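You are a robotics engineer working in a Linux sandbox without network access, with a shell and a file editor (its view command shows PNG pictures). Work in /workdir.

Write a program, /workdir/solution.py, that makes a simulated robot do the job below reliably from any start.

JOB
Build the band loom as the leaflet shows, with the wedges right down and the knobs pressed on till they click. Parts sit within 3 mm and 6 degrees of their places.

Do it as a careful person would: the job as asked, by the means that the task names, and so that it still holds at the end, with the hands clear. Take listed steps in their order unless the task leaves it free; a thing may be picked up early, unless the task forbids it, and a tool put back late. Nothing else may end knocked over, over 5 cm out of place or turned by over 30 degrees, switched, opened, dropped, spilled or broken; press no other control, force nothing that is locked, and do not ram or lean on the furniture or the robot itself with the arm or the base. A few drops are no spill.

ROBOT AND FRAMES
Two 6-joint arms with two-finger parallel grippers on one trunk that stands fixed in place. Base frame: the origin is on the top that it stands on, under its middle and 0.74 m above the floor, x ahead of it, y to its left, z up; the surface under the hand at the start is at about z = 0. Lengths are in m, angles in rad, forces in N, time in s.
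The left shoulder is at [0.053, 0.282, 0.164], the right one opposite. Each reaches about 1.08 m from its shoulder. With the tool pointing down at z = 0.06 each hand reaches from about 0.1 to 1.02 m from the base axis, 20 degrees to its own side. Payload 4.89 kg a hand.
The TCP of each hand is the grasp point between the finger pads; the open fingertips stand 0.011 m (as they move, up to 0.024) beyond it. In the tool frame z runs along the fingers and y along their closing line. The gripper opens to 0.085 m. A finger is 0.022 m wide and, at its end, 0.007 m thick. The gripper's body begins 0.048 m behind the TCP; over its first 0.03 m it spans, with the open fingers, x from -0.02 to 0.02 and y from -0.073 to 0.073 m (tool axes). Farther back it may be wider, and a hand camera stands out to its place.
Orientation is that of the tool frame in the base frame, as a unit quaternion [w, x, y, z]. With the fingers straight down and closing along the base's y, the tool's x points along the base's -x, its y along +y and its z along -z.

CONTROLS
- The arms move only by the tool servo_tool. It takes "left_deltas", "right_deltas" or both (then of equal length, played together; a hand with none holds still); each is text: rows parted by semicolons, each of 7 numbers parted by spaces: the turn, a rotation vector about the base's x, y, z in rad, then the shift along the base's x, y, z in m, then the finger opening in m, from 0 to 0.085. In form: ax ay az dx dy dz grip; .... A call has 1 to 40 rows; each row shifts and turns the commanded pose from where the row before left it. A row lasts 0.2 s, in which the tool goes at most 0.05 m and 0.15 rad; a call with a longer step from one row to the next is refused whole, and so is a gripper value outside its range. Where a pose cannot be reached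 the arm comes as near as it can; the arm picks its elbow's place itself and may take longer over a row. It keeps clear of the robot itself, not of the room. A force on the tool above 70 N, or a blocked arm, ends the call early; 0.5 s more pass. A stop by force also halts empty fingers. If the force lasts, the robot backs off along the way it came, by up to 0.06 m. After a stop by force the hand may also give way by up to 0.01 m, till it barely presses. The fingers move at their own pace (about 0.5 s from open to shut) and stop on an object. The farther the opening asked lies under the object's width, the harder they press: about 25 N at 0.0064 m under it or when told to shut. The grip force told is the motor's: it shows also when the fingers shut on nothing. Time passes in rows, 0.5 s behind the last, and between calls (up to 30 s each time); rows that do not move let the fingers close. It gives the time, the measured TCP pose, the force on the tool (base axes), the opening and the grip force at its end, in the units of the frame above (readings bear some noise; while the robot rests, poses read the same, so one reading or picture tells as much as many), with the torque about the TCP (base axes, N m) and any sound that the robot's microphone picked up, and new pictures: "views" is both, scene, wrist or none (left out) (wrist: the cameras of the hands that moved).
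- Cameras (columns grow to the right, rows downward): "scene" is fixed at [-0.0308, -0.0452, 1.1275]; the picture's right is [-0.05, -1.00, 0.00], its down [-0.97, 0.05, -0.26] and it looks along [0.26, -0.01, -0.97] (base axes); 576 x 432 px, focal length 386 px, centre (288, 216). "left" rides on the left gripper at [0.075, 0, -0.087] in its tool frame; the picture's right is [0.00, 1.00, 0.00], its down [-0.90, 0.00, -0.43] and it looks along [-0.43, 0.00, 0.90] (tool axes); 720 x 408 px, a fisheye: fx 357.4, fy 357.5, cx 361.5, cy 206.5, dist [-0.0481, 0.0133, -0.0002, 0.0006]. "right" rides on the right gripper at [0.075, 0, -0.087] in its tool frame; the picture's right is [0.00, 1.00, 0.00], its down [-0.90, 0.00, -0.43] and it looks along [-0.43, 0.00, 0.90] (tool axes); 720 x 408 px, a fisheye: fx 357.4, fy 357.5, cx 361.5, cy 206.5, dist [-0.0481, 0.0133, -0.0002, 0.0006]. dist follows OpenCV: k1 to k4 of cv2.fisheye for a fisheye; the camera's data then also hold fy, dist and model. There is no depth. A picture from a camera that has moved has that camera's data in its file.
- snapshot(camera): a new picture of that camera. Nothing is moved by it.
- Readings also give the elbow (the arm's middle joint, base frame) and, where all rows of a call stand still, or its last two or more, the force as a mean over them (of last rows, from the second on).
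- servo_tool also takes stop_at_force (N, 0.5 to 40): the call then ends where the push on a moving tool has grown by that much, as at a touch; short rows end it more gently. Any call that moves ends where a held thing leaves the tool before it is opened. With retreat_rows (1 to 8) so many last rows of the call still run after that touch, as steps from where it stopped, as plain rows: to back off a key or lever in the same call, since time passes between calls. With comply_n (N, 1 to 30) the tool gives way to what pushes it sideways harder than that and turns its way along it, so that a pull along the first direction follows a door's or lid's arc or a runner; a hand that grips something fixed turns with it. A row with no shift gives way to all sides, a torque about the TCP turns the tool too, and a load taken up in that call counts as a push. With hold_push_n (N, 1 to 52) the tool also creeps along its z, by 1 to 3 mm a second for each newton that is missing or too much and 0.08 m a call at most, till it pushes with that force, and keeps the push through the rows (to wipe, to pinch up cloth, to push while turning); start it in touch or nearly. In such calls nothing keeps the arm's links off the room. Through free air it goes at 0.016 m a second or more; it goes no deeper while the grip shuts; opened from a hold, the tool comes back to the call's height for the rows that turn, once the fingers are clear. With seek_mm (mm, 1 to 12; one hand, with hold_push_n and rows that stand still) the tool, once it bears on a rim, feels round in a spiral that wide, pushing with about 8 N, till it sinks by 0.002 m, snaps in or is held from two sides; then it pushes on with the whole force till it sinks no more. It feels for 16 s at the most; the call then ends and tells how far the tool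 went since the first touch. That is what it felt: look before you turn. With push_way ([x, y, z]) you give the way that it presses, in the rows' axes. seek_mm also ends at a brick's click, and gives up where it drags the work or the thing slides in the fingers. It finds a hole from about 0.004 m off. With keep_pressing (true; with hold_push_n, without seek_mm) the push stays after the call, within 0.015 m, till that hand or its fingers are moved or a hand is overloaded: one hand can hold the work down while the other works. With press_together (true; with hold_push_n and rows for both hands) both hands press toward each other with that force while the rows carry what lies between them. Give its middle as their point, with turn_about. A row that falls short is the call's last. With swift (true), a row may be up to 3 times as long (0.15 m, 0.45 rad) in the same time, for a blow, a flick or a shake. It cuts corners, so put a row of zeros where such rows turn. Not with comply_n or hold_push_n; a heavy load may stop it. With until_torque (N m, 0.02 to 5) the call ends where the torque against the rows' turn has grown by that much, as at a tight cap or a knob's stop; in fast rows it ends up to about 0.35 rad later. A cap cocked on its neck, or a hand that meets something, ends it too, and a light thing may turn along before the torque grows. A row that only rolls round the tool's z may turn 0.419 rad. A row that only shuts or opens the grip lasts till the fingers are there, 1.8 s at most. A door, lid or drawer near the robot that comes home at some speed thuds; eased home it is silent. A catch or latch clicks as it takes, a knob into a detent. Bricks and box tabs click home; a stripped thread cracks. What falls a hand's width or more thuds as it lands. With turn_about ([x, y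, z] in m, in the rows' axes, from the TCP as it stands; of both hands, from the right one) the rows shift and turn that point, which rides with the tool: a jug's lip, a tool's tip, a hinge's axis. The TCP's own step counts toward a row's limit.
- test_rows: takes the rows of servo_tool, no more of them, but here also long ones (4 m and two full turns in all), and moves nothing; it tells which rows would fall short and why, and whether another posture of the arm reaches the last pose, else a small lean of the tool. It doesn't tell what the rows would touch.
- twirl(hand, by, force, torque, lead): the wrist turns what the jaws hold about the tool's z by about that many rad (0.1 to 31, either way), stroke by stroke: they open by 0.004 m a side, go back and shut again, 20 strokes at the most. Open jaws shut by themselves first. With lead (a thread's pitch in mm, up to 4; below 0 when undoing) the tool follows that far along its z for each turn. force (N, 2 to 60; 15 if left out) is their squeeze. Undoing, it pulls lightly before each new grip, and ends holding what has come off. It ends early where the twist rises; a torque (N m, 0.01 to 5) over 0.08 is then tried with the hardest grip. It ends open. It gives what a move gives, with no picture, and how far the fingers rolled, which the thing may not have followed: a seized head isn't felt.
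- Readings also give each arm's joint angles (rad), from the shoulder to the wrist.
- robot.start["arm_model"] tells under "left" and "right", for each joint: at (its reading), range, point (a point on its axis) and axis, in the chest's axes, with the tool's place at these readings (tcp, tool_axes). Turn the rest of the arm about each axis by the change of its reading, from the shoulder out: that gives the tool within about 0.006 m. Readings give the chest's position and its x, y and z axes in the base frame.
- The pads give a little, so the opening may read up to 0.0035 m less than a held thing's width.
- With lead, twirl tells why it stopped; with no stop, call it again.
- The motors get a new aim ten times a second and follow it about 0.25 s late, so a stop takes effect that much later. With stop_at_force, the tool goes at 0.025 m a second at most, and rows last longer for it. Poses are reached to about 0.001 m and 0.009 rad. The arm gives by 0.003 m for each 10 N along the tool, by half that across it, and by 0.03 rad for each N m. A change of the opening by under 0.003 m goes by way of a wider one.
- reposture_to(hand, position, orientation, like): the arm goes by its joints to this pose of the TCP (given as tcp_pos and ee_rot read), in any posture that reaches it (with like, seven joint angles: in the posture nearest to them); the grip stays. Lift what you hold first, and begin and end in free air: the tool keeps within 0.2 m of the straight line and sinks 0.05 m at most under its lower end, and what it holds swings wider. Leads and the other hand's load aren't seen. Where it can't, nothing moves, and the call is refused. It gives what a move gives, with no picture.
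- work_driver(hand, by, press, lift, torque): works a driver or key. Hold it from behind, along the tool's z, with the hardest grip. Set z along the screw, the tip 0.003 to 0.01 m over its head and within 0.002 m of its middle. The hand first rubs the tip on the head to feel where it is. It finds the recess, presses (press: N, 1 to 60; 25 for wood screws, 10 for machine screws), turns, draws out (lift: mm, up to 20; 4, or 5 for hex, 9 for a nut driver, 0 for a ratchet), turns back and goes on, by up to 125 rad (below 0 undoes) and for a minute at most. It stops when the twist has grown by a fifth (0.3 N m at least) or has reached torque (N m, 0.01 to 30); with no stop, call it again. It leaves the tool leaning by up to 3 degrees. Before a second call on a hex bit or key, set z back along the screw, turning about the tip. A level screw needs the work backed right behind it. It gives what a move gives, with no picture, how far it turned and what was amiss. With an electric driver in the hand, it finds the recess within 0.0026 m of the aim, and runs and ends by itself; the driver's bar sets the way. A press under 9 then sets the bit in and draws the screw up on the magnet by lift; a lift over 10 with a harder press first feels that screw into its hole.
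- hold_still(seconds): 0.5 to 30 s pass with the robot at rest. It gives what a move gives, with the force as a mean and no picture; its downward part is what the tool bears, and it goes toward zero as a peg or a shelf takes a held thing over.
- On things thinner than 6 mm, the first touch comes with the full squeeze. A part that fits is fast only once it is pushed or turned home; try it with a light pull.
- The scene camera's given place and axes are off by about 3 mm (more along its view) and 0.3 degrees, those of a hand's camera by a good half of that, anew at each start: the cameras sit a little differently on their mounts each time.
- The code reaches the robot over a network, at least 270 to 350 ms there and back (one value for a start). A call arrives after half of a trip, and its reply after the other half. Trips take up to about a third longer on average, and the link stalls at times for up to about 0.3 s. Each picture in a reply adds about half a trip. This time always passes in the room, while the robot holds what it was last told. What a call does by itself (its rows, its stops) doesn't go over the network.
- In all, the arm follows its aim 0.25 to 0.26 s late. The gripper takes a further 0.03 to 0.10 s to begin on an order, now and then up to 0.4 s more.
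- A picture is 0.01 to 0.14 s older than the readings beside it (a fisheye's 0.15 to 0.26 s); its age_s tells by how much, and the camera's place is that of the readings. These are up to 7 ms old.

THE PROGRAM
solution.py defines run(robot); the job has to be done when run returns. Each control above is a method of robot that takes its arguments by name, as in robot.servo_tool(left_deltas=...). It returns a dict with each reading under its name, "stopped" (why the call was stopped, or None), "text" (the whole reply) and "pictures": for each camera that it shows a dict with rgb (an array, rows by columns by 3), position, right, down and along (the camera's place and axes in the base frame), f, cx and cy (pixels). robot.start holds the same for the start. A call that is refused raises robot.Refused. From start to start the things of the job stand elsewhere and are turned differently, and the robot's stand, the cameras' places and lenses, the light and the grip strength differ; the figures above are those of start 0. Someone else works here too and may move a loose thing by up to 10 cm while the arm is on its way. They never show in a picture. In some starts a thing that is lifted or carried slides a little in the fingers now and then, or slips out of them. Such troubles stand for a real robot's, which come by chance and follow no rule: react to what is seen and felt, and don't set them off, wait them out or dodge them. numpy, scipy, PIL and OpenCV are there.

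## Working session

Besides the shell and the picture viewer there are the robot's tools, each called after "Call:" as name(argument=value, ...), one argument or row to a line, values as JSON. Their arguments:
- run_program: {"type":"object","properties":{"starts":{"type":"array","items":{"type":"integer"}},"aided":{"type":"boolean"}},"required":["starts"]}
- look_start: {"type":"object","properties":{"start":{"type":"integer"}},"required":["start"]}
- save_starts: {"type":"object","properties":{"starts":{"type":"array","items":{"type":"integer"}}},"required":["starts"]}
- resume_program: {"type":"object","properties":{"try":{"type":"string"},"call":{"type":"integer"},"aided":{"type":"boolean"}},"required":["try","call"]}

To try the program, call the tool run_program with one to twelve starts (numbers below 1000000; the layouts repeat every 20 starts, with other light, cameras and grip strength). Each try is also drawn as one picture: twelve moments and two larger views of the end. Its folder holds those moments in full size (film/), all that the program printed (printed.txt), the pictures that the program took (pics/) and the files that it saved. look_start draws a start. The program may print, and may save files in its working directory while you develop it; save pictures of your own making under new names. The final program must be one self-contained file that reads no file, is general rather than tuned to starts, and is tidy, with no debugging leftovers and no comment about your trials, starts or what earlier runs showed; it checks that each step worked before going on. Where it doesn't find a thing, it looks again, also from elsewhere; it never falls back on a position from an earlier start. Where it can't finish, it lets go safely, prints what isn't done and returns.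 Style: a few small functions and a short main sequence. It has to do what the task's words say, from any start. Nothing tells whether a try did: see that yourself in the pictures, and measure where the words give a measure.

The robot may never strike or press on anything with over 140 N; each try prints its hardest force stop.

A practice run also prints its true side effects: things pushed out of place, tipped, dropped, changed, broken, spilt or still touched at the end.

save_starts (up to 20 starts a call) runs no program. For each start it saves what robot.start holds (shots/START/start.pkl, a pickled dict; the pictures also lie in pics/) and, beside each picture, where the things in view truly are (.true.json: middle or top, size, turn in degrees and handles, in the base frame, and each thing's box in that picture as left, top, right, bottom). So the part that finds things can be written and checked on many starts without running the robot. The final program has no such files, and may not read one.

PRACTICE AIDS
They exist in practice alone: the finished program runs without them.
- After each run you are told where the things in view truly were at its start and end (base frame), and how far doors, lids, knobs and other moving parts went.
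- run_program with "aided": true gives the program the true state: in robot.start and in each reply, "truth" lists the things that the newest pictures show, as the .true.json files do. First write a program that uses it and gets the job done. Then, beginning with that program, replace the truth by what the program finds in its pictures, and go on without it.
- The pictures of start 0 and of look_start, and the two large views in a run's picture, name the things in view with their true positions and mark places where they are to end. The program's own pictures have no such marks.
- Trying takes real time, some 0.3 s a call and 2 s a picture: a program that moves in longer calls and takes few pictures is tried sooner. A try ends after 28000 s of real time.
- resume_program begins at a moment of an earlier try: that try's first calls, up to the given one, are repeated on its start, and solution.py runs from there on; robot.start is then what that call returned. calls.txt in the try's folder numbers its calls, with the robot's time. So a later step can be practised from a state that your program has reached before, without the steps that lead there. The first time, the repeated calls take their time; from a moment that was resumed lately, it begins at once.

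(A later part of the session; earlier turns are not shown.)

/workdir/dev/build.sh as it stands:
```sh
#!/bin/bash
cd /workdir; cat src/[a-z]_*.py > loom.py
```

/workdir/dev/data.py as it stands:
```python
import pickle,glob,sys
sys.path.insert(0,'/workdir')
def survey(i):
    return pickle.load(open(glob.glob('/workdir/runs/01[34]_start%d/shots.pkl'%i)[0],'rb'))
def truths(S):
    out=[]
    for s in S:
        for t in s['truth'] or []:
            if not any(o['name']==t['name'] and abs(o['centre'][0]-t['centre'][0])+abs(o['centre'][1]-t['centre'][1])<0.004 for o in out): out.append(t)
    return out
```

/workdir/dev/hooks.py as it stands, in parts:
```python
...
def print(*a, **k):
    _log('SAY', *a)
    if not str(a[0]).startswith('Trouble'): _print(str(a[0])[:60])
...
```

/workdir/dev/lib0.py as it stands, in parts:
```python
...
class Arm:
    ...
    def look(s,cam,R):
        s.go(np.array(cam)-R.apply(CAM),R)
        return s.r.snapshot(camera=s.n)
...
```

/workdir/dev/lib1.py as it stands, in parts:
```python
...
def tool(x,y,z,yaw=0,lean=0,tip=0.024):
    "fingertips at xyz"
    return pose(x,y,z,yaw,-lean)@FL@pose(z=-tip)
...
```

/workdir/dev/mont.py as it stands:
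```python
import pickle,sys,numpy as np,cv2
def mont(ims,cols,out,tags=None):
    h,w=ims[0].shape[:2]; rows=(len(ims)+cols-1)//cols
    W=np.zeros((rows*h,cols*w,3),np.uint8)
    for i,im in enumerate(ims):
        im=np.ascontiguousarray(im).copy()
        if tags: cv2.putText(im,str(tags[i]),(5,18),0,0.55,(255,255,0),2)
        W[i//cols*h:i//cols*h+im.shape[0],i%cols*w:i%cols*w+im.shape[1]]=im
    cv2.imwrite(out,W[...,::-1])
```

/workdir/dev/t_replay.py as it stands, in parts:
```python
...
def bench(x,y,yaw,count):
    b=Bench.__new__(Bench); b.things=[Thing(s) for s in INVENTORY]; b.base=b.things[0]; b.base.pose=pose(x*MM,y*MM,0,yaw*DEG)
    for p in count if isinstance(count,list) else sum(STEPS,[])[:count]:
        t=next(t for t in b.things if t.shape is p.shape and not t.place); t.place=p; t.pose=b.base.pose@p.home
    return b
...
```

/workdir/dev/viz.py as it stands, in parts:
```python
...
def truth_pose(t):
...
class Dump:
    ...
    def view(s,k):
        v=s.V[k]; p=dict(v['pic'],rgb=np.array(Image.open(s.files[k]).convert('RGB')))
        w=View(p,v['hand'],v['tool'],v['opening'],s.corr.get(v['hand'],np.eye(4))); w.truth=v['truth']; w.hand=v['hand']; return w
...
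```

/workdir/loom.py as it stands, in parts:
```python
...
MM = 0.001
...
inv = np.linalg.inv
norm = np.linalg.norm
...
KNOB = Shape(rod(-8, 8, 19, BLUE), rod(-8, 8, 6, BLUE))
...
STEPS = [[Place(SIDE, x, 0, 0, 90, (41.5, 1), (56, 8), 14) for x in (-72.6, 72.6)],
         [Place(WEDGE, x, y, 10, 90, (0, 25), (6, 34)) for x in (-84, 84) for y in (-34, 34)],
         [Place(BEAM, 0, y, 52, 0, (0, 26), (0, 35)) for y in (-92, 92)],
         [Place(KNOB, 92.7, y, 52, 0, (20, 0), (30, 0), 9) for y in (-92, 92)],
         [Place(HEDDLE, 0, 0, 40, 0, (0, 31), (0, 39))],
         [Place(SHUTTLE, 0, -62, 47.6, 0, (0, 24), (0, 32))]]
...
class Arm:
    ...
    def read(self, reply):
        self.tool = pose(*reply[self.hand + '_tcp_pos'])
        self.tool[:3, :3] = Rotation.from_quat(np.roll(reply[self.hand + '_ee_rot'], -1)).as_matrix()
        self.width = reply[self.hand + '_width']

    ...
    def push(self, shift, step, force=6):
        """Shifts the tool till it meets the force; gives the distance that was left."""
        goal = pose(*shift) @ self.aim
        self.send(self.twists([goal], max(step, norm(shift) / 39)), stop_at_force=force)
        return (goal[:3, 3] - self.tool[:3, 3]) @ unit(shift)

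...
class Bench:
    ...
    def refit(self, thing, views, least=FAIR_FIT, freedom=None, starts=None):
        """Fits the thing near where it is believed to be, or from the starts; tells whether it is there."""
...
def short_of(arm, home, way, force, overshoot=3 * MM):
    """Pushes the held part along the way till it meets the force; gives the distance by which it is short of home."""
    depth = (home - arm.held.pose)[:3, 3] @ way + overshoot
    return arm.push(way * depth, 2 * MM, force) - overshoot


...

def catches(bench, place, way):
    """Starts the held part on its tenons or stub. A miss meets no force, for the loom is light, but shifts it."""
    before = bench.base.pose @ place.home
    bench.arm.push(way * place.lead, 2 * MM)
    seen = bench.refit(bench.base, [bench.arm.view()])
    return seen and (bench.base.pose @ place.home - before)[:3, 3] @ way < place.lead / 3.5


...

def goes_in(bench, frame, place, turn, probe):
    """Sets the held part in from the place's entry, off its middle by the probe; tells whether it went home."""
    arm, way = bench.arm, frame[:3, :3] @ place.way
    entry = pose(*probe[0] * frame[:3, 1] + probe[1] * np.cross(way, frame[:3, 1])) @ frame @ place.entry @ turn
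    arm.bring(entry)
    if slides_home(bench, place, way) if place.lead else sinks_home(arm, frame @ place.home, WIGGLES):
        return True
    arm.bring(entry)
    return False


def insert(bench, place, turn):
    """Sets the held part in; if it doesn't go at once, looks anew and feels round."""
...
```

View /workdir/a.png

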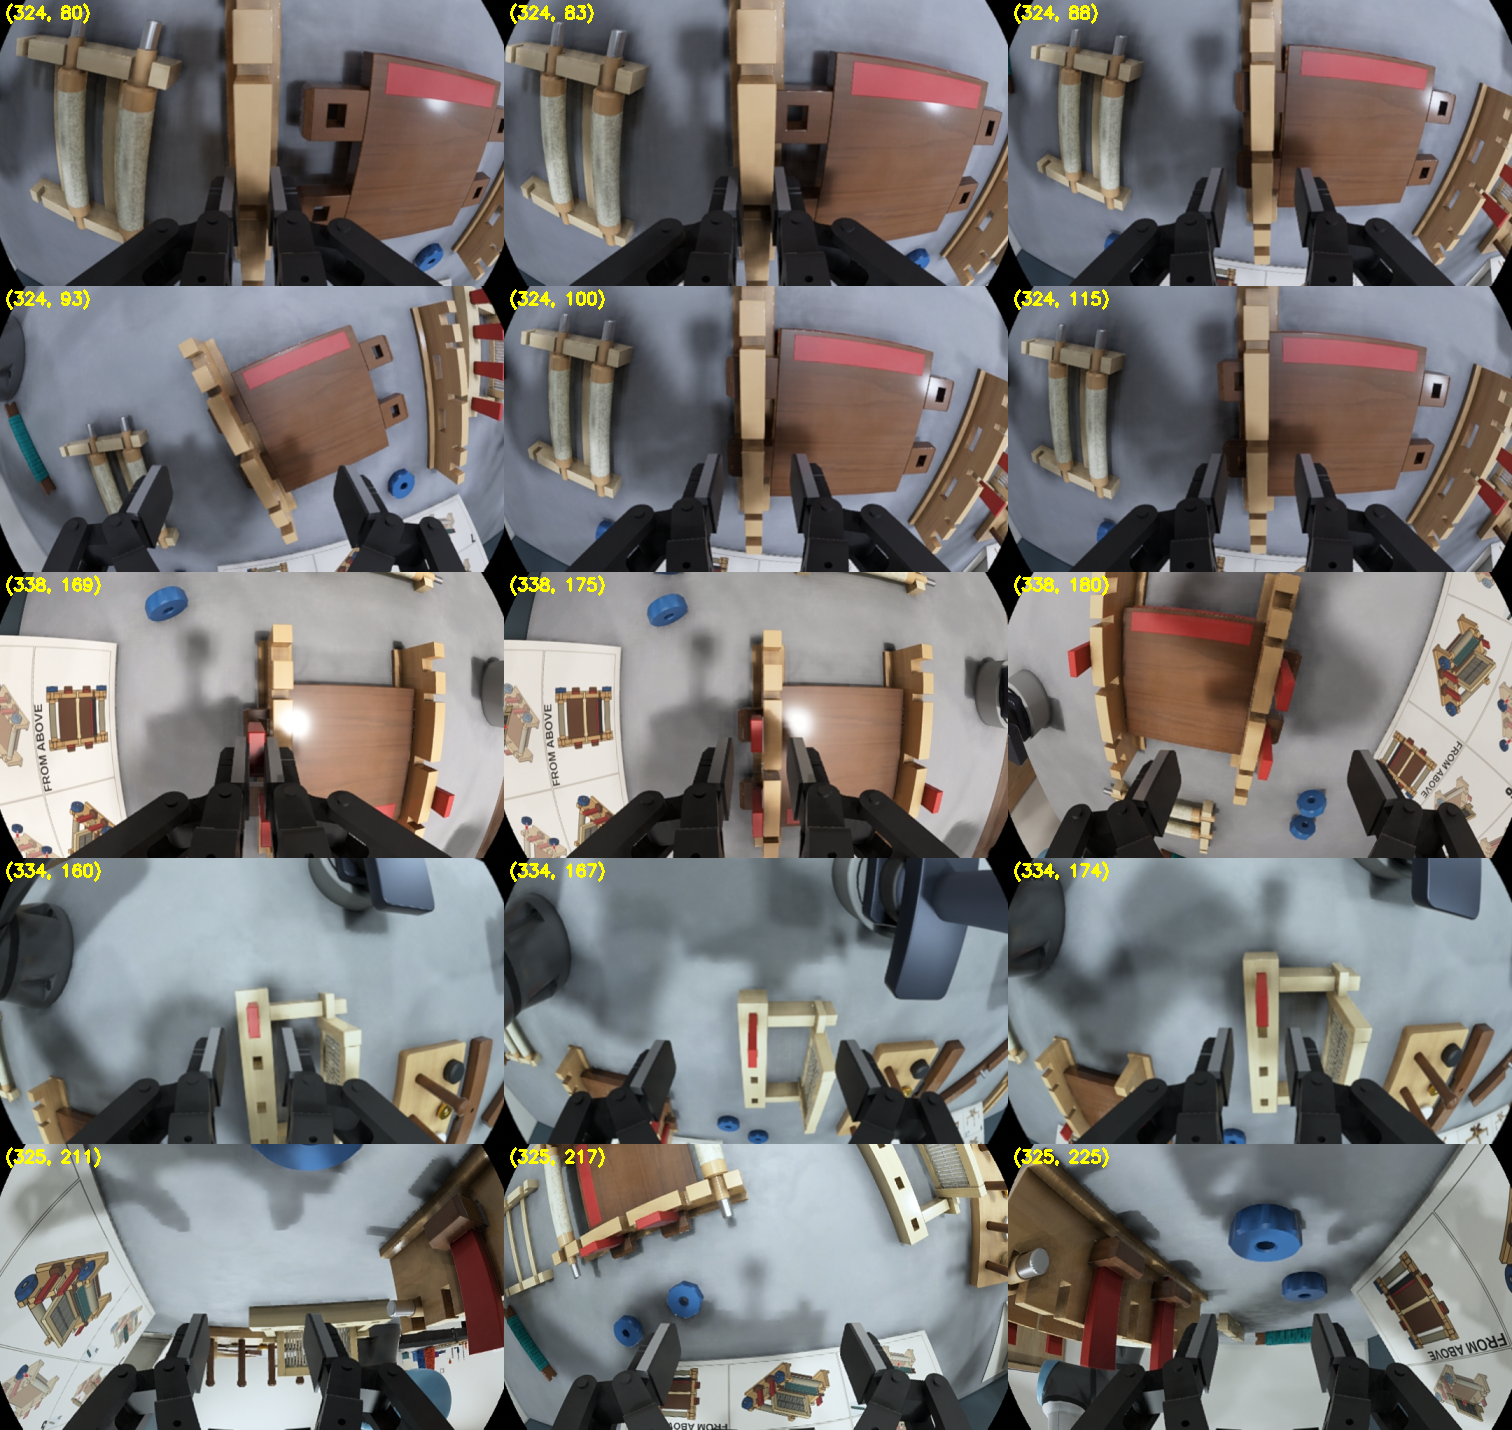

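```bash
cd /workdir; cat dev/t_catch.py; sed -n 1,30p dev/viz.py | cut -c1-220; ls runs/*/dump.pkl | cut -c6-8 | uniq -c | tr '\n' ' '
```

```text
from viz import *
out=[]
for d in sorted(sum([glob.glob('/workdir/runs/%03d_*'%r) for r in (28,29)],[])):
    if not os.path.exists(d+'/dump.pkl'): continue
    D=Dump(d)
    for k,f in enumerate(D.F):
        if not f['who'].startswith('catche'): continue
        sh,T,V,O,fr=D.fit(k); tool=D.V[f['views'][0]]['tool']
        n=len(f['places']); side=n<2; lead=(14 if side else 9)*MM
        way=-T[:3,0]*np.sign((inv(T)@tool)[0,3])
        a=fit(sh,T,V,O,fr); b=fit(sh,pose(*way*lead/2)@T,V,O,fr)
        tr=[np.array(t['centre']) for t in V[0].truth if t['name']=='loom base']
        g=lambda P:(P-T)[:3,3]@way*1000
        t=(tr[0]-T[:3,3])@way*1000 if tr else np.nan
        out.append([side,t,g(a.pose),g(b.pose),a.quality,b.quality])
        if abs(g(a.pose)-g(b.pose))>0.7 or t>3: print(os.path.basename(d),k,np.round(out[-1],2))
out=np.array(out); print(len(out))
for s in (1,0): o=out[out[:,0]==s]; print(s,np.nanmedian(o,0).round(2),np.percentile(o[:,3],[5,50,90,95]).round(1))
import sys,pickle,glob; sys.path[:0]=['/workdir','/workdir/dev']
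from loom import *
from mont import mont
from data import *
import loom
def truth_pose(t):
    n=t['name']; c=np.array(t['centre']); y=t['yaw']*DEG
    M={'loom base':(BASE,0),'loom side':(SIDE,90),'loom wedge':(WEDGE,90),'loom beam':(BEAM,90),'beam knob':(KNOB,0),'heddle':(HEDDLE,0),'stick shuttle':(SHUTTLE,0),'wedge holder':(RACK,90),'beam holder':(CRADLE,90)}
    if n not in M: return None
    s,o=M[n]; y+=o*DEG
    if s is BEAM and np.cos(y)>0: y+=np.pi
    if s is RACK and np.cos(y)<0: y+=np.pi
    T=pose(*c,y,pitch=np.pi/2 if s is KNOB else 0)@pose(*-s.middle)
    if s in (BASE,SIDE,RACK,CRADLE): T[2,3]=0
    return s,T
def view_of(s,corr=np.eye(4)): return View(s['pic'],s['hand'],s['T'],s.get('width',0.085),corr)
def draw(view,things,which=None,zoom=2,crop=None):
    im=cv2.resize(view.picture['rgb'],None,fx=zoom,fy=zoom,interpolation=cv2.INTER_CUBIC); allp=[]
    for k,(s,T) in enumerate(things):
        if which is not None and k not in which: continue
        P,_=visible_edges(s,T,view,things[:k]+things[k+1:])
        px=(view.project(P)+0.5)*zoom-0.5; allp.append(px)
        for p in px: cv2.circle(im,(int(p[0]*8),int(p[1]*8)),6,(0,255,0),-1,cv2.LINE_AA,3)
    if crop and allp and len(np.vstack(allp)):
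        a=np.vstack(allp); c=(a.min(0)+a.max(0))/2; w,h=crop
        x=int(np.clip(c[0]-w/2,0,im.shape[1]-w)); y=int(np.clip(c[1]-h/2,0,im.shape[0]-h)); im=im[y:y+h,x:x+w]
    elif crop: im=im[:crop[1],:crop[0]]
    return im
NAME={id(getattr(loom,n)):n for n in 'BASE SIDE WEDGE BEAM KNOB HEDDLE SHUTTLE RACK CRADLE'.split()}
def load(run):
      1 019      10 021       8 023       1 024       4 025       6 026       8 027       6 028       9 029       9 030       9 031       9 032       8 035       8 036 
```

```bash
cd /workdir; cat > dev/t_give.py <<'E'
from viz import *
out=[]
for d in sorted(sum([glob.glob('/workdir/runs/%03d_*'%r) for r in (29,30,31,32,35,36)],[])):
    if not os.path.exists(d+'/dump.pkl'): continue
    D=Dump(d); seen=set()
    def tb(i):
        tr=[t for t in D.view(i).truth or [] if t['name']=='loom base']
        return truth_pose(tr[0])[1] if tr else None
    for k,f in enumerate(D.F):
        if not f['who'].startswith('catche'): continue
        i=f['views'][0]
        if i in seen: continue
        seen.add(i)
        nx=next((g for g in D.F[k+1:] if g['views'][0]!=i),None)
        if nx is None: continue
        T=f['T']; tool=D.V[i]['tool']; loc=(inv(T)@tool)[:3,3]; side=len(f['places'])<2
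        p=min(STEPS[0 if side else 3],key=lambda p:norm(p.home[:3,3]-loc)); way=T[:3,:3]@p.way
        g=lambda A,B:np.nan if A is None or B is None else ((B-A)@p.home)[:3,3]@way*1000
        A=f['result'][0]; out.append([side,nx['who']=='mount',g(T,A),g(A,nx['result'][0]),g(tb(i-1),tb(i)),g(tb(i),tb(i+1)),np.degrees(np.arccos(-tool[2,2]))])
        if not out[-1][1] or out[-1][3]>6: print(os.path.basename(d),i,np.round(out[-1],1))
out=np.array(out,float); print(len(out))
for s in (1,0):
    o=out[(out[:,0]==s)&(out[:,1]==1)]; print('side' if s else 'knob',len(o)); print(np.nanpercentile(o[:,2:6],[0,5,50,90,95,100],axis=0).round(1).T)
E
OMP_NUM_THREADS=1 python dev/t_give.py
```

```text
Traceback (most recent call last):
  File "/workdir/dev/t_give.py", line 19, in <module>
    A=f['result'][0]; out.append([side,nx['who']=='mount',g(T,A),g(A,nx['result'][0]),g(tb(i-1),tb(i)),g(tb(i),tb(i+1)),np.degrees(np.arccos(-tool[2,2]))])
                                                                                        ~~^^^^^
  File "/workdir/dev/t_give.py", line 7, in tb
    tr=[t for t in D.view(i).truth or [] if t['name']=='loom base']
                   ~~~~~~^^^
  File "/workdir/dev/viz.py", line 47, in view
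    v=s.V[k]; p=dict(v['pic'],rgb=np.array(Image.open(s.files[k]).convert('RGB')))
                                                      ~~~~~~~^^^
IndexError: list index out of range
```

```bash
cd /workdir; sed -n 38,52p dev/viz.py | cut -c1-200; sed -i "s/D.view(i).truth or \[\]/D.V[i].get('truth') or []/" dev/t_give.py; OMP_NUM_THREADS=1 python dev/t_give.py; df -h . | tail -1
```

```text
def rundir(run,start=None): return glob.glob('/workdir/runs/%03d_start%s'%(run,'*' if start is None else start))[0]
class Dump:
    def __init__(s,d):
        s.d=d; D=pickle.load(open(d+'/dump.pkl','rb')); s.V=D['views']; s.F=D['fits']
        s.files=[f for f in sorted(glob.glob(d+'/pics/*.png'),key=lambda f:int(os.path.basename(f).split('_')[0])) if not os.path.basename(f).startswith('000')]
        s.corr={}
        for f in s.F:
            for k,c in zip(f['views'],f['cams']): s.corr[s.V[k]['hand']]=inv(camera_pose(s.V[k]['pic']))@c
    def view(s,k):
        v=s.V[k]; p=dict(v['pic'],rgb=np.array(Image.open(s.files[k]).convert('RGB')))
        w=View(p,v['hand'],v['tool'],v['opening'],s.corr.get(v['hand'],np.eye(4))); w.truth=v['truth']; w.hand=v['hand']; return w
    def fit(s,k):
        f=s.F[k]; return (loom_with(tuple(sum(STEPS,[])[i] for i in f['places'])) if f['shape']=='loom' else SH[f['shape']]),f['T'],[s.view(i) for i in f['views']],[(SH[n],T) for n,T in f['others']],f
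    def show(s,k,T=None,zoom=2,crop=(700,500)):
        sh,T0,V,O,fr=s.fit(k); T=s.F[k]['result'][0] if T is None else T
029_start128 27 [  1.    0.   -0.  -41.6   0.    0.   19.8]
029_start133 23 [  1.    0.    0.9 -44.    1.4   0.    0.2]
029_start135 26 [  1.    0.   -0.1 -42.    0.    0.    0.3]
029_start137 22 [  1.    0.    7.8 -49.2   8.    0.    0.2]
029_start137 40 [  1.    0.    0.3 -40.6   1.    0.    0.1]
030_start140 22 [  1.    0.    3.6 -51.6   1.2   0.    0.3]
030_start140 24 [ 1.   0.  -2.   2.   3.9  0.   0.3]
030_start140 26 [  1.    0.   -2.2 -44.8   4.3   0.    0.4]
030_start140 28 [ 1.   0.   5.2 -3.5  1.  -1.2  0.3]
030_start142 27 [  1.    0.    1.6 -50.3   8.1   0.    0.2]
030_start142 29 [1.  0.  1.5 0.3 9.  0.  2.9]
030_start142 31 [  1.    0.    0.3 -47.3   7.2   0.    0.6]
030_start142 33 [1.  0.  2.7 0.  9.  0.  0.7]
030_start142 35 [  1.    0.    1.5 -50.4   9.2   0.    0.6]
030_start142 37 [ 1.   0.  -6.8  7.8  0.  18.1  2.5]
030_start142 67 [   0.     0.    -2.8 -114.4    1.     0.     0.7]
030_start142 69 [ 0.   1.  -2.2 11.7  2.1 13.8  0.7]
030_start142 83 [   0.     0.     0.5 -116.4    4.8    0.    20.1]
030_start142 85 [   0.     0.    -1.2 -113.1    4.     0.    19.9]
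030_start145 26 [  1.    0.   -7.1 -39.6   0.   -0.1   0.3]
030_start145 28 [ 1.   0.  -6.8 -0.3  1.  -1.   0.3]
030_start146 23 [  1.    0.   -6.7 -40.3   0.2   0.    0.2]
030_start147 55 [ 0.   0.  -1.4 69.1  0.   0.  44.3]
030_start149 22 [  1.    0.   -6.8 -40.8   0.    0.    0.1]
030_start149 24 [ 1.   0.   3.4 -0.6  0.   0.   0.2]
030_start149 32 [  1.    0.   -6.7 -41.3   0.    0.    0.1]
030_start149 34 [ 1.   0.   2.4  0.1 -0.   0.   0.5]
030_start149 42 [  1.    0.    2.3 -50.2   0.    0.    nan]
030_start149 44 [ 1.   0.   2.  -9.1  0.   0.   0.1]
031_start157 26 [  1.    0.    4.7 -45.3   5.    0.    0.1]
031_start160 31 [  1.    0.   -0.1 -41.8   0.    0.    0.3]
031_start160 66 [   0.     0.     3.4 -115.3    2.6    0.     0.4]
031_start162 27 [1.  1.  3.3 8.4 3.  8.1 0.2]
031_start169 22 [  1.    0.    8.6 -49.4   9.    0.    0.2]
031_start169 24 [  1.    0.    7.  -49.3   7.    0.    0.4]
031_start169 26 [  1.    0.    7.4 -49.5   7.    0.    0.4]
031_start169 28 [  1.    0.    7.4 -49.    8.    0.    0.5]
031_start169 30 [  1.    0.    7.  -48.4   7.    0.    0.4]
031_start169 32 [  1.    0.    7.9 -50.1   8.    0.    0.4]
031_start169 34 [  1.    0.    7.6 -49.2   7.    0.    0.4]
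031_start169 36 [  1.    0.    8.5 -50.1   9.    0.    0.4]
031_start169 38 [  1.    0.   -0.1 -40.5   0.    0.    0.3]
031_start169 40 [   1.     0.     9.  -226.     8.9    0.     0.3]
032_start206 27 [  1.    0.    8.9 -49.6   8.1   0.    0.2]
032_start210 21 [  1.    0.    6.2 -47.8   6.1   0.    0.2]
032_start212 22 [  1.    0.    5.9 -47.1   5.    0.    0.3]
032_start212 24 [  1.    0.    0.2 -40.9   0.    0.    0.2]
032_start212 26 [  1.    0.    4.4 -46.2   5.    0.    0.2]
032_start218 48 [ 0.   0.   4.1 70.9  0.   0.  47.3]
032_start219 22 [ 1.   1.   3.1  9.9  3.  10.   0.3]
035_start221 21 [  1.    0.    0.5 -42.9   1.    0.    0.1]
035_start221 60 [ 0.   0.   2.8 70.8  2.1  0.  46.5]
035_start230 22 [  1.    0.    6.7 -48.    6.1   0.    0.3]
035_start230 24 [  1.    0.    4.  -46.1   4.    0.    0.3]
035_start230 26 [  1.    0.    4.8 -46.3   5.    0.    0.3]
035_start230 32 [  1.    0.    1.8 -44.5   1.1   0.    0.1]
035_start233 23 [  1.    0.    5.9 -47.3   5.4   0.    0.3]
035_start236 22 [  1.    0.    4.1 -45.3   4.   -1.    0.2]
035_start304 21 [  1.    0.    4.2 -45.    3.9   0.    0. ]
035_start304 23 [  1.    0.    4.1 -44.5   4.1   0.    0.3]
268
side 107
[[-7.3 -6.9  0.4  2.4  2.9  3.3]
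 [-0.2  0.6  2.6  3.8  4.1  9.9]
 [-0.1  0.   0.   2.   2.9  8. ]
 [-0.   0.9  3.   4.1  5.  30. ]]
knob 104
[[-5.7 -4.8 -0.1  0.4  0.8  1.6]
 [-2.  -0.9  0.   0.7  0.9 11.7]
 [ 0.   0.   0.   0.   1.   2.6]
 [ 0.   0.   0.   1.6  2.5 13.8]]
/dev/vda        252G  3.2G   78G   4% //workdir/dev/t_give.py:19: RuntimeWarning: invalid value encountered in arccos
  A=f['result'][0]; out.append([side,nx['who']=='mount',g(T,A),g(A,nx['result'][0]),g(tb(i-1),tb(i)),g(tb(i),tb(i+1)),np.degrees(np.arccos(-tool[2,2]))])
```

```bash
cd /workdir; python - <<'E'
import sys; sys.path.insert(0,'/workdir/dev'); from sub import *
s=open('src/j_job.py').read(); a=s.index('def catches('); b=s.index('def goes_in(')
s=s[:a]+'''def gives_way(bench, place, way):
    """How far the loom has shifted along the way since the last look. It is so light that a miss meets no force."""
    before = bench.base.pose @ place.home
    seen = bench.refit(bench.base, [bench.arm.view()])
    return (bench.base.pose @ place.home - before)[:3, 3] @ way if seen else np.inf


def slides_home(bench, place, way):
    """Starts the held part on its tenons or stub and slides it on, harder if it sticks at the very end."""
    bench.arm.push(way * place.lead, 2 * MM)
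    if gives_way(bench, place, way) > place.lead / 3.5:
        return False
    short = short_of(bench.arm, bench.base.pose @ place.home, way, 5, place.overshoot)
    if 1 * MM < short < 9 * MM:
        short = short_of(bench.arm, bench.base.pose @ place.home, way, 8, place.overshoot)
    return short < 2 * MM and not (place.shape is KNOB and gives_way(bench, place, way) > 6 * MM)


'''+s[b:]
open('src/j_job.py','w').write(s)
E
bash dev/build.sh; awk 'length>120' loom.py; python dev/unused.py; grep -n "^JOLTS" src/*.py; OMP_NUM_THREADS=1 python dev/t_plan.py 3 && cp loom.py solution.py && cp loom.py dev/final_v4.py; md5sum solution.py
```

```text
once: run
src/i_bench.py:7:JOLTS = np.array([pose(x * MM, y * MM) for x in (0, 12, -12) for y in (0, 12, -12)])  # that the light base may get
3 L3 w351 site 34,-43,-13 Rba Lkn/45^30* Rsi^39 Lsi^11 Lwe^84 Lwe^84 Lwe^87 Lwe/20^107 Rbe^85 Rbe^109 Lkn^75 Lkn/45^81* Lkn^74 Lhe^109 Rsh^112 Lkn Lkn Rsh Rhe <The loom is built.> | 187 calls 1629 rows 45s
a85e1e7af86191ddb9ece7785f0c829d  solution.py
```

Call:
run_program(
  starts=[326,329,330,331,332,333,335,336,337,339],
)

```text
start 326: the program ran to its end; ended at 780 s after 285 calls; force stops 0; side effects: none; picture: runs/039_start326/film.png
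truly, at the start (base frame, m): loom base middle [0.303, -0.051, 0.016], turned -105.0 degrees; loom side middle [0.161, -0.054, 0.033], turned -9.0 degrees; loom side middle [0.321, -0.227, 0.033], turned -92.0 degrees; loom wedge middle [0.14, 0.206, 0.045], turned -110.0 degrees; loom wedge middle [0.187, 0.189, 0.045], turned -110.0 degrees; loom wedge middle [0.234, 0.172, 0.045], turned -110.0 degrees; loom wedge middle [0.281, 0.156, 0.045], turned -110.0 degrees; heddle middle [0.234, 0.247, 0.05], turned -20.0 degrees; loom beam middle [0.334, -0.29, 0.02], turned -91.0 degrees; loom beam middle [0.333, -0.345, 0.02], turned -91.0 degrees; stick shuttle middle [0.471, -0.453, 0.014], turned -2.0 degrees; beam knob middle [0.442, -0.088, 0.008], turned 158.0 degrees; beam knob middle [0.452, -0.155, 0.008], turned 19.0 degrees; loom leaflet middle [0.599, -0.07, 0.133], turned -90.0 degrees; yarn peg middle [0.43, 0.38, 0.058], turned -90.0 degrees; beam holder middle [0.342, -0.342, 0.013], turned -91.0 degrees
truly, at the end (base frame, m): loom base middle [0.322, -0.043, 0.016], turned -105.0 degrees; loom side middle [0.342, 0.027, 0.033], turned 75.0 degrees; loom side middle [0.304, -0.113, 0.033], turned -105.0 degrees; loom wedge middle [0.332, -0.133, 0.049], turned -106.0 degrees; loom wedge middle [0.267, -0.115, 0.049], turned -105.0 degrees; loom wedge middle [0.377, 0.029, 0.049], turned -105.0 degrees; loom wedge middle [0.311, 0.047, 0.049], turned -106.0 degrees; heddle middle [0.323, -0.042, 0.082], turned -105.0 degrees; loom beam middle [0.41, -0.073, 0.052], turned -15.0 degrees; loom beam middle [0.232, -0.026, 0.052], turned -15.0 degrees; stick shuttle middle [0.263, -0.027, 0.061], turned 75.0 degrees; beam knob middle [0.21, -0.108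, 0.052], turned 165.0 degrees; beam knob middle [0.387, -0.155, 0.052], turned 165.0 degrees; yarn peg middle [0.43, 0.38, 0.058], turned -90.0 degrees; yarn peg middle [0.37, 0.38, 0.058], turned -90.0 degrees; yarn peg middle [0.31, 0.38, 0.058], turned -90.0 degrees
The loom is built.

start 329: the program ran to its end; ended at 816 s after 295 calls; force stops 0; side effects: none; picture: runs/039_start329/film.png
truly, at the start (base frame, m): loom base middle [0.249, -0.072, 0.016], turned 66.0 degrees; loom side middle [0.332, 0.091, 0.033], turned -88.0 degrees; loom side middle [0.325, -0.225, 0.033], turned -90.0 degrees; loom wedge middle [0.157, 0.145, 0.045], turned -80.0 degrees; loom wedge middle [0.206, 0.154, 0.045], turned -80.0 degrees; loom wedge middle [0.256, 0.162, 0.045], turned -80.0 degrees; loom wedge middle [0.305, 0.171, 0.045], turned -80.0 degrees; heddle middle [0.219, 0.227, 0.05], turned 10.0 degrees; loom beam middle [0.303, -0.277, 0.02], turned -92.0 degrees; loom beam middle [0.301, -0.332, 0.02], turned -92.0 degrees; stick shuttle middle [0.404, -0.474, 0.014], turned -152.0 degrees; beam knob middle [0.396, -0.056, 0.008], turned -98.0 degrees; beam knob middle [0.401, -0.148, 0.008], turned -94.0 degrees; loom leaflet middle [0.579, 0.018, 0.133], turned -87.0 degrees; beam holder middle [0.31, -0.329, 0.013], turned -92.0 degrees; yarn peg middle [0.43, 0.38, 0.058], turned -90.0 degrees
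truly, at the end (base frame, m): loom base middle [0.235, -0.08, 0.016], turned 88.0 degrees; loom side middle [0.237, -0.007, 0.033], turned -93.0 degrees; loom side middle [0.232, -0.153, 0.033], turned -92.0 degrees; loom wedge middle [0.198, -0.163, 0.049], turned -91.0 degrees; loom wedge middle [0.266, -0.166, 0.049], turned -92.0 degrees; loom wedge middle [0.272, 0.002, 0.049], turned -92.0 degrees; loom wedge middle [0.205, 0.005, 0.049], turned -92.0 degrees; heddle middle [0.235, -0.08, 0.082], turned 88.0 degrees; loom beam middle [0.327, -0.076, 0.052], turned 178.0 degrees; loom beam middle [0.143, -0.069, 0.052], turned 178.0 degrees; stick shuttle middle [0.297, -0.084, 0.061], turned -92.0 degrees; beam knob middle [0.147, 0.016, 0.052], turned 178.0 degrees; beam knob middle [0.329, 0.009, 0.052], turned 178.0 degrees; yarn peg middle [0.43, 0.38, 0.058], turned -90.0 degrees; yarn peg middle [0.37, 0.38, 0.058], turned -90.0 degrees; yarn peg middle [0.31, 0.38, 0.058], turned -90.0 degrees
Trouble: the side does not sit in its place.
The loom is built.

start 330: the program ran to its end; ended at 739 s after 263 calls; force stops 0; side effects: none; picture: runs/039_start330/film.png
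truly, at the start (base frame, m): loom base middle [0.278, 0.06, 0.016], turned -171.0 degrees; loom side middle [0.338, 0.192, 0.033], turned -90.0 degrees; loom side middle [0.222, -0.091, 0.033], turned -97.0 degrees; loom wedge middle [0.192, 0.249, 0.045], turned -71.0 degrees; loom wedge middle [0.239, 0.265, 0.045], turned -71.0 degrees; loom wedge middle [0.286, 0.281, 0.045], turned -71.0 degrees; loom wedge middle [0.333, 0.297, 0.045], turned -71.0 degrees; heddle middle [0.24, 0.339, 0.05], turned 19.0 degrees; loom beam middle [0.337, -0.188, 0.02], turned -91.0 degrees; loom beam middle [0.336, -0.243, 0.02], turned -91.0 degrees; stick shuttle middle [0.293, -0.377, 0.014], turned 26.0 degrees; beam knob middle [0.452, 0.131, 0.008], turned 137.0 degrees; beam knob middle [0.436, 0.051, 0.008], turned -122.0 degrees; loom leaflet middle [0.609, 0.044, 0.133], turned -92.0 degrees; yarn peg middle [0.43, 0.48, 0.058], turned -90.0 degrees; beam holder middle [0.344, -0.241, 0.013], turned -91.0 degrees
truly, at the end (base frame, m): loom base middle [0.274, 0.062, 0.016], turned -172.0 degrees; loom side middle [0.347, 0.073, 0.033], turned -172.0 degrees; loom side middle [0.202, 0.052, 0.033], turned -171.0 degrees; loom wedge middle [0.362, 0.04, 0.049], turned 8.0 degrees; loom wedge middle [0.196, 0.017, 0.049], turned 8.0 degrees; loom wedge middle [0.186, 0.084, 0.049], turned 9.0 degrees; loom wedge middle [0.353, 0.108, 0.049], turned 8.0 degrees; heddle middle [0.274, 0.062, 0.082], turned 8.0 degrees; loom beam middle [0.279, -0.03, 0.052], turned -82.0 degrees; loom beam middle [0.255, 0.153, 0.052], turned -81.0 degrees; stick shuttle middle [0.267, 0.124, 0.061], turned 9.0 degrees; beam knob middle [0.171, 0.14, 0.052], turned 99.0 degrees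; beam knob middle [0.195, -0.042, 0.052], turned -82.0 degrees; yarn peg middle [0.43, 0.48, 0.058], turned -90.0 degrees; yarn peg middle [0.37, 0.48, 0.058], turned -90.0 degrees; yarn peg middle [0.31, 0.48, 0.058], turned -90.0 degrees
The loom is built.

start 331: the program ran to its end; ended at 994 s after 350 calls; force stops 0; side effects: none; picture: runs/039_start331/film.png
truly, at the start (base frame, m): loom base middle [0.24, -0.022, 0.016], turned 158.0 degrees; loom side middle [0.268, 0.142, 0.033], turned -88.0 degrees; loom side middle [0.207, -0.164, 0.033], turned -91.0 degrees; loom wedge middle [0.217, 0.199, 0.045], turned -72.0 degrees; loom wedge middle [0.265, 0.214, 0.045], turned -72.0 degrees; loom wedge middle [0.312, 0.23, 0.045], turned -72.0 degrees; loom wedge middle [0.36, 0.245, 0.045], turned -72.0 degrees; heddle middle [0.267, 0.289, 0.05], turned 18.0 degrees; loom beam middle [0.296, -0.26, 0.02], turned -100.0 degrees; loom beam middle [0.286, -0.314, 0.02], turned -100.0 degrees; stick shuttle middle [0.285, -0.368, 0.023], turned -10.0 degrees; beam knob middle [0.408, 0.016, 0.008], turned 84.0 degrees; beam knob middle [0.4, -0.079, 0.008], turned -3.0 degrees; loom leaflet middle [0.553, 0.011, 0.133], turned -88.0 degrees; beam holder middle [0.295, -0.313, 0.013], turned -100.0 degrees; yarn peg middle [0.38, 0.43, 0.058], turned -90.0 degrees
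truly, at the end (base frame, m): loom base middle [0.256, -0.019, 0.016], turned 172.0 degrees; loom side middle [0.329, -0.03, 0.033], turned -8.0 degrees; loom side middle [0.184, -0.01, 0.033], turned 172.0 degrees; loom wedge middle [0.335, -0.065, 0.049], turned -8.0 degrees; loom wedge middle [0.168, -0.041, 0.049], turned -8.0 degrees; loom wedge middle [0.177, 0.026, 0.049], turned -7.0 degrees; loom wedge middle [0.344, 0.003, 0.049], turned -8.0 degrees; heddle middle [0.257, -0.02, 0.082], turned -8.0 degrees; loom beam middle [0.235, -0.109, 0.052], turned -98.0 degrees; loom beam middle [0.263, 0.073, 0.052], turned -98.0 degrees; stick shuttle middle [0.264, 0.042, 0.061], turned -8.0 degrees; beam knob middle [0.179, 0.084, 0.052], turned -98.0 degrees; beam knob middle [0.151, -0.098, 0.052], turned -98.0 degrees; yarn peg middle [0.38, 0.43, 0.058], turned -90.0 degrees; yarn peg middle [0.32, 0.43, 0.058], turned -90.0 degrees; axle post middle [0.38, 0.49, 0.059], turned -90.0 degrees
Trouble: the side slipped out of the hand.
The loom is built.

start 332: the program ran to its end; ended at 775 s after 285 calls; force stops 0; side effects: none; picture: runs/039_start332/film.png
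truly, at the start (base frame, m): loom base middle [0.232, 0.026, 0.016], turned 10.0 degrees; loom side middle [0.22, 0.287, 0.033], turned 25.0 degrees; loom side middle [0.29, -0.104, 0.033], turned -94.0 degrees; loom wedge middle [0.349, 0.303, 0.045], turned -100.0 degrees; loom wedge middle [0.398, 0.294, 0.045], turned -100.0 degrees; loom wedge middle [0.447, 0.285, 0.045], turned -100.0 degrees; loom wedge middle [0.497, 0.276, 0.045], turned -100.0 degrees; heddle middle [0.435, 0.358, 0.05], turned -10.0 degrees; loom beam middle [0.263, -0.179, 0.02], turned -94.0 degrees; loom beam middle [0.259, -0.234, 0.02], turned -94.0 degrees; stick shuttle middle [0.355, -0.36, 0.014], turned -178.0 degrees; beam knob middle [0.456, 0.057, 0.008], turned -60.0 degrees; beam knob middle [0.45, -0.085, 0.008], turned -101.0 degrees; loom leaflet middle [0.612, 0.011, 0.133], turned -90.0 degrees; yarn peg middle [0.43, 0.48, 0.058], turned -90.0 degrees; yarn peg middle [0.37, 0.48, 0.058], turned -90.0 degrees
truly, at the end (base frame, m): loom base middle [0.283, 0.049, 0.016], turned 4.0 degrees; loom side middle [0.21, 0.044, 0.033], turned 4.0 degrees; loom side middle [0.356, 0.055, 0.033], turned -175.0 degrees; loom wedge middle [0.196, 0.076, 0.049], turned -176.0 degrees; loom wedge middle [0.364, 0.089, 0.049], turned -176.0 degrees; loom wedge middle [0.369, 0.022, 0.049], turned -175.0 degrees; loom wedge middle [0.201, 0.009, 0.049], turned -176.0 degrees; heddle middle [0.284, 0.05, 0.082], turned 4.0 degrees; loom beam middle [0.296, -0.042, 0.052], turned 94.0 degrees; loom beam middle [0.284, 0.142, 0.052], turned 94.0 degrees; stick shuttle middle [0.288, -0.012, 0.061], turned -176.0 degrees; beam knob middle [0.369, 0.148, 0.052], turned -86.0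 degrees; beam knob middle [0.381, -0.036, 0.052], turned 94.0 degrees; yarn peg middle [0.43, 0.48, 0.058], turned -90.0 degrees; yarn peg middle [0.37, 0.48, 0.058], turned -90.0 degrees; yarn peg middle [0.31, 0.48, 0.058], turned -90.0 degrees
Trouble: the knob slipped out of the hand.
The loom is built.

start 333: the program ran to its end; ended at 860 s after 326 calls; force stops 0; side effects: none; picture: runs/039_start333/film.png
truly, at the start (base frame, m): loom base middle [0.199, -0.102, 0.016], turned -10.0 degrees; loom side middle [0.137, 0.157, 0.033], turned -179.0 degrees; loom side middle [0.325, -0.225, 0.033], turned -90.0 degrees; loom wedge middle [0.29, 0.192, 0.045], turned -85.0 degrees; loom wedge middle [0.34, 0.196, 0.045], turned -85.0 degrees; loom wedge middle [0.389, 0.201, 0.045], turned -85.0 degrees; loom wedge middle [0.439, 0.206, 0.045], turned -85.0 degrees; heddle middle [0.358, 0.268, 0.05], turned 5.0 degrees; loom beam middle [0.284, -0.288, 0.02], turned -88.0 degrees; loom beam middle [0.286, -0.343, 0.02], turned -88.0 degrees; stick shuttle middle [0.221, -0.494, 0.014], turned 21.0 degrees; beam knob middle [0.44, 0.064, 0.008], turned -6.0 degrees; beam knob middle [0.404, -0.11, 0.008], turned -115.0 degrees; loom leaflet middle [0.598, -0.065, 0.133], turned -87.0 degrees; beam holder middle [0.294, -0.339, 0.013], turned -88.0 degrees; yarn peg middle [0.43, 0.38, 0.058], turned -90.0 degrees
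truly, at the end (base frame, m): loom base middle [0.29, -0.024, 0.016], turned -30.0 degrees; loom side middle [0.227, 0.012, 0.033], turned 150.0 degrees; loom side middle [0.354, -0.06, 0.033], turned -30.0 degrees; loom wedge middle [0.234, 0.047, 0.049], turned -29.0 degrees; loom wedge middle [0.2, -0.012, 0.049], turned -29.0 degrees; loom wedge middle [0.38, -0.037, 0.049], turned -30.0 degrees; loom wedge middle [0.346, -0.096, 0.049], turned -30.0 degrees; heddle middle [0.29, -0.024, 0.082], turned -30.0 degrees; loom beam middle [0.251, -0.107, 0.052], turned 61.0 degrees; loom beam middle [0.342, 0.053, 0.052], turned 61.0 degrees; stick shuttle middle [0.259, -0.077, 0.061], turned 150.0 degrees; beam knob middle [0.416, 0.011, 0.052], turned 61.0 degrees; beam knob middle [0.325, -0.149, 0.052], turned 61.0 degrees; yarn peg middle [0.43, 0.38, 0.058], turned -90.0 degrees; yarn peg middle [0.37, 0.38, 0.058], turned -90.0 degrees; yarn peg middle [0.31, 0.38, 0.058], turned -90.0 degrees
The loom is built.

start 335: the program ran to its end; ended at 825 s after 304 calls; force stops 0; side effects: none; picture: runs/039_start335/film.png
truly, at the start (base frame, m): loom base middle [0.288, 0.044, 0.016], turned -91.0 degrees; loom side middle [0.132, 0.035, 0.033], turned 162.0 degrees; loom side middle [0.354, -0.119, 0.033], turned -98.0 degrees; loom wedge middle [0.276, 0.215, 0.045], turned -75.0 degrees; loom wedge middle [0.324, 0.228, 0.045], turned -75.0 degrees; loom wedge middle [0.373, 0.242, 0.045], turned -75.0 degrees; loom wedge middle [0.421, 0.255, 0.045], turned -75.0 degrees; heddle middle [0.33, 0.302, 0.05], turned 15.0 degrees; loom beam middle [0.322, -0.203, 0.02], turned -83.0 degrees; loom beam middle [0.329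, -0.257, 0.02], turned -83.0 degrees; stick shuttle middle [0.28, -0.387, 0.014], turned 3.0 degrees; beam knob middle [0.426, 0.102, 0.008], turned 58.0 degrees; beam knob middle [0.422, -0.032, 0.008], turned 163.0 degrees; loom leaflet middle [0.604, 0.1, 0.133], turned -93.0 degrees; yarn peg middle [0.43, 0.48, 0.058], turned -90.0 degrees; beam holder middle [0.337, -0.253, 0.013], turned -83.0 degrees
truly, at the end (base frame, m): loom base middle [0.272, 0.02, 0.016], turned -94.0 degrees; loom side middle [0.277, 0.093, 0.033], turned 86.0 degrees; loom side middle [0.267, -0.053, 0.033], turned -94.0 degrees; loom wedge middle [0.244, 0.106, 0.049], turned -94.0 degrees; loom wedge middle [0.312, 0.101, 0.049], turned -94.0 degrees; loom wedge middle [0.3, -0.067, 0.049], turned -94.0 degrees; loom wedge middle [0.232, -0.062, 0.049], turned -94.0 degrees; heddle middle [0.272, 0.021, 0.082], turned 86.0 degrees; loom beam middle [0.363, 0.007, 0.052], turned -4.0 degrees; loom beam middle [0.179, 0.019, 0.052], turned -4.0 degrees; stick shuttle middle [0.21, 0.023, 0.061], turned -94.0 degrees; beam knob middle [0.357, -0.078, 0.052], turned 176.0 degrees; beam knob middle [0.173, -0.066, 0.052], turned 176.0 degrees; yarn peg middle [0.43, 0.48, 0.058], turned -90.0 degrees; yarn peg middle [0.37, 0.48, 0.058], turned -90.0 degrees; yarn peg middle [0.31, 0.48, 0.058], turned -90.0 degrees
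The loom is built.

start 336: the program ran to its end; ended at 798 s after 290 calls; force stops 0; side effects: none; picture: runs/039_start336/film.png
truly, at the start (base frame, m): loom base middle [0.264, -0.014, 0.016], turned 176.0 degrees; loom side middle [0.287, 0.119, 0.033], turned -100.0 degrees; loom side middle [0.293, -0.182, 0.033], turned -101.0 degrees; loom wedge middle [0.298, 0.246, 0.045], turned -108.0 degrees; loom wedge middle [0.346, 0.23, 0.045], turned -108.0 degrees; loom wedge middle [0.393, 0.215, 0.045], turned -108.0 degrees; loom wedge middle [0.441, 0.2, 0.045], turned -108.0 degrees; heddle middle [0.391, 0.289, 0.05], turned -18.0 degrees; loom beam middle [0.243, -0.271, 0.02], turned -90.0 degrees; loom beam middle [0.244, -0.326, 0.02], turned -90.0 degrees; stick shuttle middle [0.252, -0.379, 0.023], turned 0.0 degrees; beam knob middle [0.411, 0.004, 0.008], turned 172.0 degrees; beam knob middle [0.425, -0.073, 0.008], turned 102.0 degrees; loom leaflet middle [0.565, -0.06, 0.133], turned -90.0 degrees; yarn peg middle [0.38, 0.43, 0.058], turned -90.0 degrees; wedge holder middle [0.381, 0.258, 0.014], turned -108.0 degrees
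truly, at the end (base frame, m): loom base middle [0.254, -0.01, 0.016], turned 175.0 degrees; loom side middle [0.327, -0.016, 0.033], turned 176.0 degrees; loom side middle [0.181, -0.004, 0.033], turned 175.0 degrees; loom wedge middle [0.167, -0.037, 0.049], turned 175.0 degrees; loom wedge middle [0.173, 0.031, 0.049], turned 175.0 degrees; loom wedge middle [0.335, -0.052, 0.049], turned 176.0 degrees; loom wedge middle [0.341, 0.016, 0.049], turned 175.0 degrees; heddle middle [0.253, -0.01, 0.082], turned -5.0 degrees; loom beam middle [0.24, -0.101, 0.052], turned -95.0 degrees; loom beam middle [0.253, 0.082, 0.052], turned -95.0 degrees; stick shuttle middle [0.259, 0.052, 0.061], turned -5.0 degrees; beam knob middle [0.169, 0.09, 0.052], turned 85.0 degrees; beam knob middle [0.155, -0.093, 0.052], turned -95.0 degrees; yarn peg middle [0.38, 0.43, 0.058], turned -90.0 degrees; yarn peg middle [0.32, 0.43, 0.058], turned -90.0 degrees; yarn peg middle [0.26, 0.43, 0.058], turned -90.0 degrees
The loom is built.

start 337: the program ran to its end; ended at 852 s after 330 calls; force stops 0; side effects: none; picture: runs/039_start337/film.png
truly, at the start (base frame, m): loom base middle [0.291, 0.102, 0.016], turned -90.0 degrees; loom side middle [0.173, 0.182, 0.033], turned 4.0 degrees; loom side middle [0.248, -0.06, 0.033], turned 84.0 degrees; loom wedge middle [0.293, 0.363, 0.045], turned -109.0 degrees; loom wedge middle [0.34, 0.347, 0.045], turned -109.0 degrees; loom wedge middle [0.388, 0.331, 0.045], turned -109.0 degrees; loom wedge middle [0.435, 0.315, 0.045], turned -109.0 degrees; heddle middle [0.386, 0.405, 0.05], turned -19.0 degrees; loom beam middle [0.208, -0.157, 0.02], turned -85.0 degrees; loom beam middle [0.212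, -0.212, 0.02], turned -85.0 degrees; stick shuttle middle [0.343, -0.377, 0.014], turned -26.0 degrees; beam knob middle [0.423, 0.17, 0.008], turned -152.0 degrees; beam knob middle [0.404, -0.009, 0.008], turned -115.0 degrees; loom leaflet middle [0.597, 0.022, 0.133], turned -93.0 degrees; yarn peg middle [0.43, 0.53, 0.058], turned -90.0 degrees; yarn peg middle [0.37, 0.53, 0.058], turned -90.0 degrees
truly, at the end (base frame, m): loom base middle [0.297, 0.108, 0.016], turned -90.0 degrees; loom side middle [0.297, 0.181, 0.033], turned 90.0 degrees; loom side middle [0.298, 0.035, 0.033], turned 91.0 degrees; loom wedge middle [0.263, 0.023, 0.049], turned -89.0 degrees; loom wedge middle [0.331, 0.024, 0.049], turned -90.0 degrees; loom wedge middle [0.33, 0.192, 0.049], turned -90.0 degrees; loom wedge middle [0.262, 0.192, 0.049], turned -90.0 degrees; heddle middle [0.297, 0.107, 0.082], turned -89.0 degrees; loom beam middle [0.205, 0.1, 0.052], turned 1.0 degrees; loom beam middle [0.389, 0.1, 0.052], turned 1.0 degrees; stick shuttle middle [0.235, 0.106, 0.061], turned 91.0 degrees; beam knob middle [0.206, 0.015, 0.052], turned -179.0 degrees; beam knob middle [0.39, 0.015, 0.052], turned -179.0 degrees; wedge holder middle [0.376, 0.374, 0.014], turned -109.0 degrees; yarn peg middle [0.43, 0.53, 0.058], turned -90.0 degrees; yarn peg middle [0.37, 0.53, 0.058], turned -90.0 degrees
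Trouble: the shuttle slipped out of the hand.
The loom is built.

start 339: the program ran to its end; ended at 792 s after 306 calls; force stops 0; side effects: none; picture: runs/039_start339/film.png
truly, at the start (base frame, m): loom base middle [0.26, -0.076, 0.016], turned 67.0 degrees; loom side middle [0.332, 0.109, 0.033], turned 94.0 degrees; loom side middle [0.452, -0.287, 0.033], turned 178.0 degrees; loom wedge middle [0.157, 0.227, 0.045], turned -106.0 degrees; loom wedge middle [0.205, 0.214, 0.045], turned -106.0 degrees; loom wedge middle [0.253, 0.2, 0.045], turned -106.0 degrees; loom wedge middle [0.302, 0.187, 0.045], turned -106.0 degrees; heddle middle [0.248, 0.274, 0.05], turned -16.0 degrees; loom beam middle [0.319, -0.251, 0.02], turned -104.0 degrees; loom beam middle [0.306, -0.304, 0.02], turned -104.0 degrees; stick shuttle middle [0.303, -0.488, 0.014], turned 51.0 degrees; beam knob middle [0.407, 0.043, 0.008], turned -176.0 degrees; beam knob middle [0.413, -0.063, 0.008], turned -91.0 degrees; loom leaflet middle [0.599, -0.093, 0.133], turned -90.0 degrees; yarn peg middle [0.43, 0.38, 0.058], turned -90.0 degrees; yarn peg middle [0.37, 0.38, 0.058], turned -90.0 degrees
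truly, at the end (base frame, m): loom base middle [0.271, -0.076, 0.016], turned 108.0 degrees; loom side middle [0.248, -0.007, 0.033], turned 108.0 degrees; loom side middle [0.293, -0.146, 0.033], turned 108.0 degrees; loom wedge middle [0.329, -0.146, 0.049], turned -71.0 degrees; loom wedge middle [0.265, -0.167, 0.049], turned -71.0 degrees; loom wedge middle [0.213, -0.006, 0.049], turned -72.0 degrees; loom wedge middle [0.277, 0.015, 0.049], turned -72.0 degrees; heddle middle [0.27, -0.076, 0.082], turned -72.0 degrees; loom beam middle [0.356, -0.041, 0.052], turned -162.0 degrees; loom beam middle [0.181, -0.099, 0.052], turned -162.0 degrees; stick shuttle middle [0.329, -0.058, 0.061], turned -72.0 degrees; beam knob middle [0.329, 0.04, 0.052], turned 18.0 degrees; beam knob middle [0.155, -0.018, 0.052], turned 18.0 degrees; yarn peg middle [0.43, 0.38, 0.058], turned -90.0 degrees; yarn peg middle [0.37, 0.38, 0.058], turned -90.0 degrees; yarn peg middle [0.31, 0.38, 0.058], turned -90.0 degrees
The loom is built.
```

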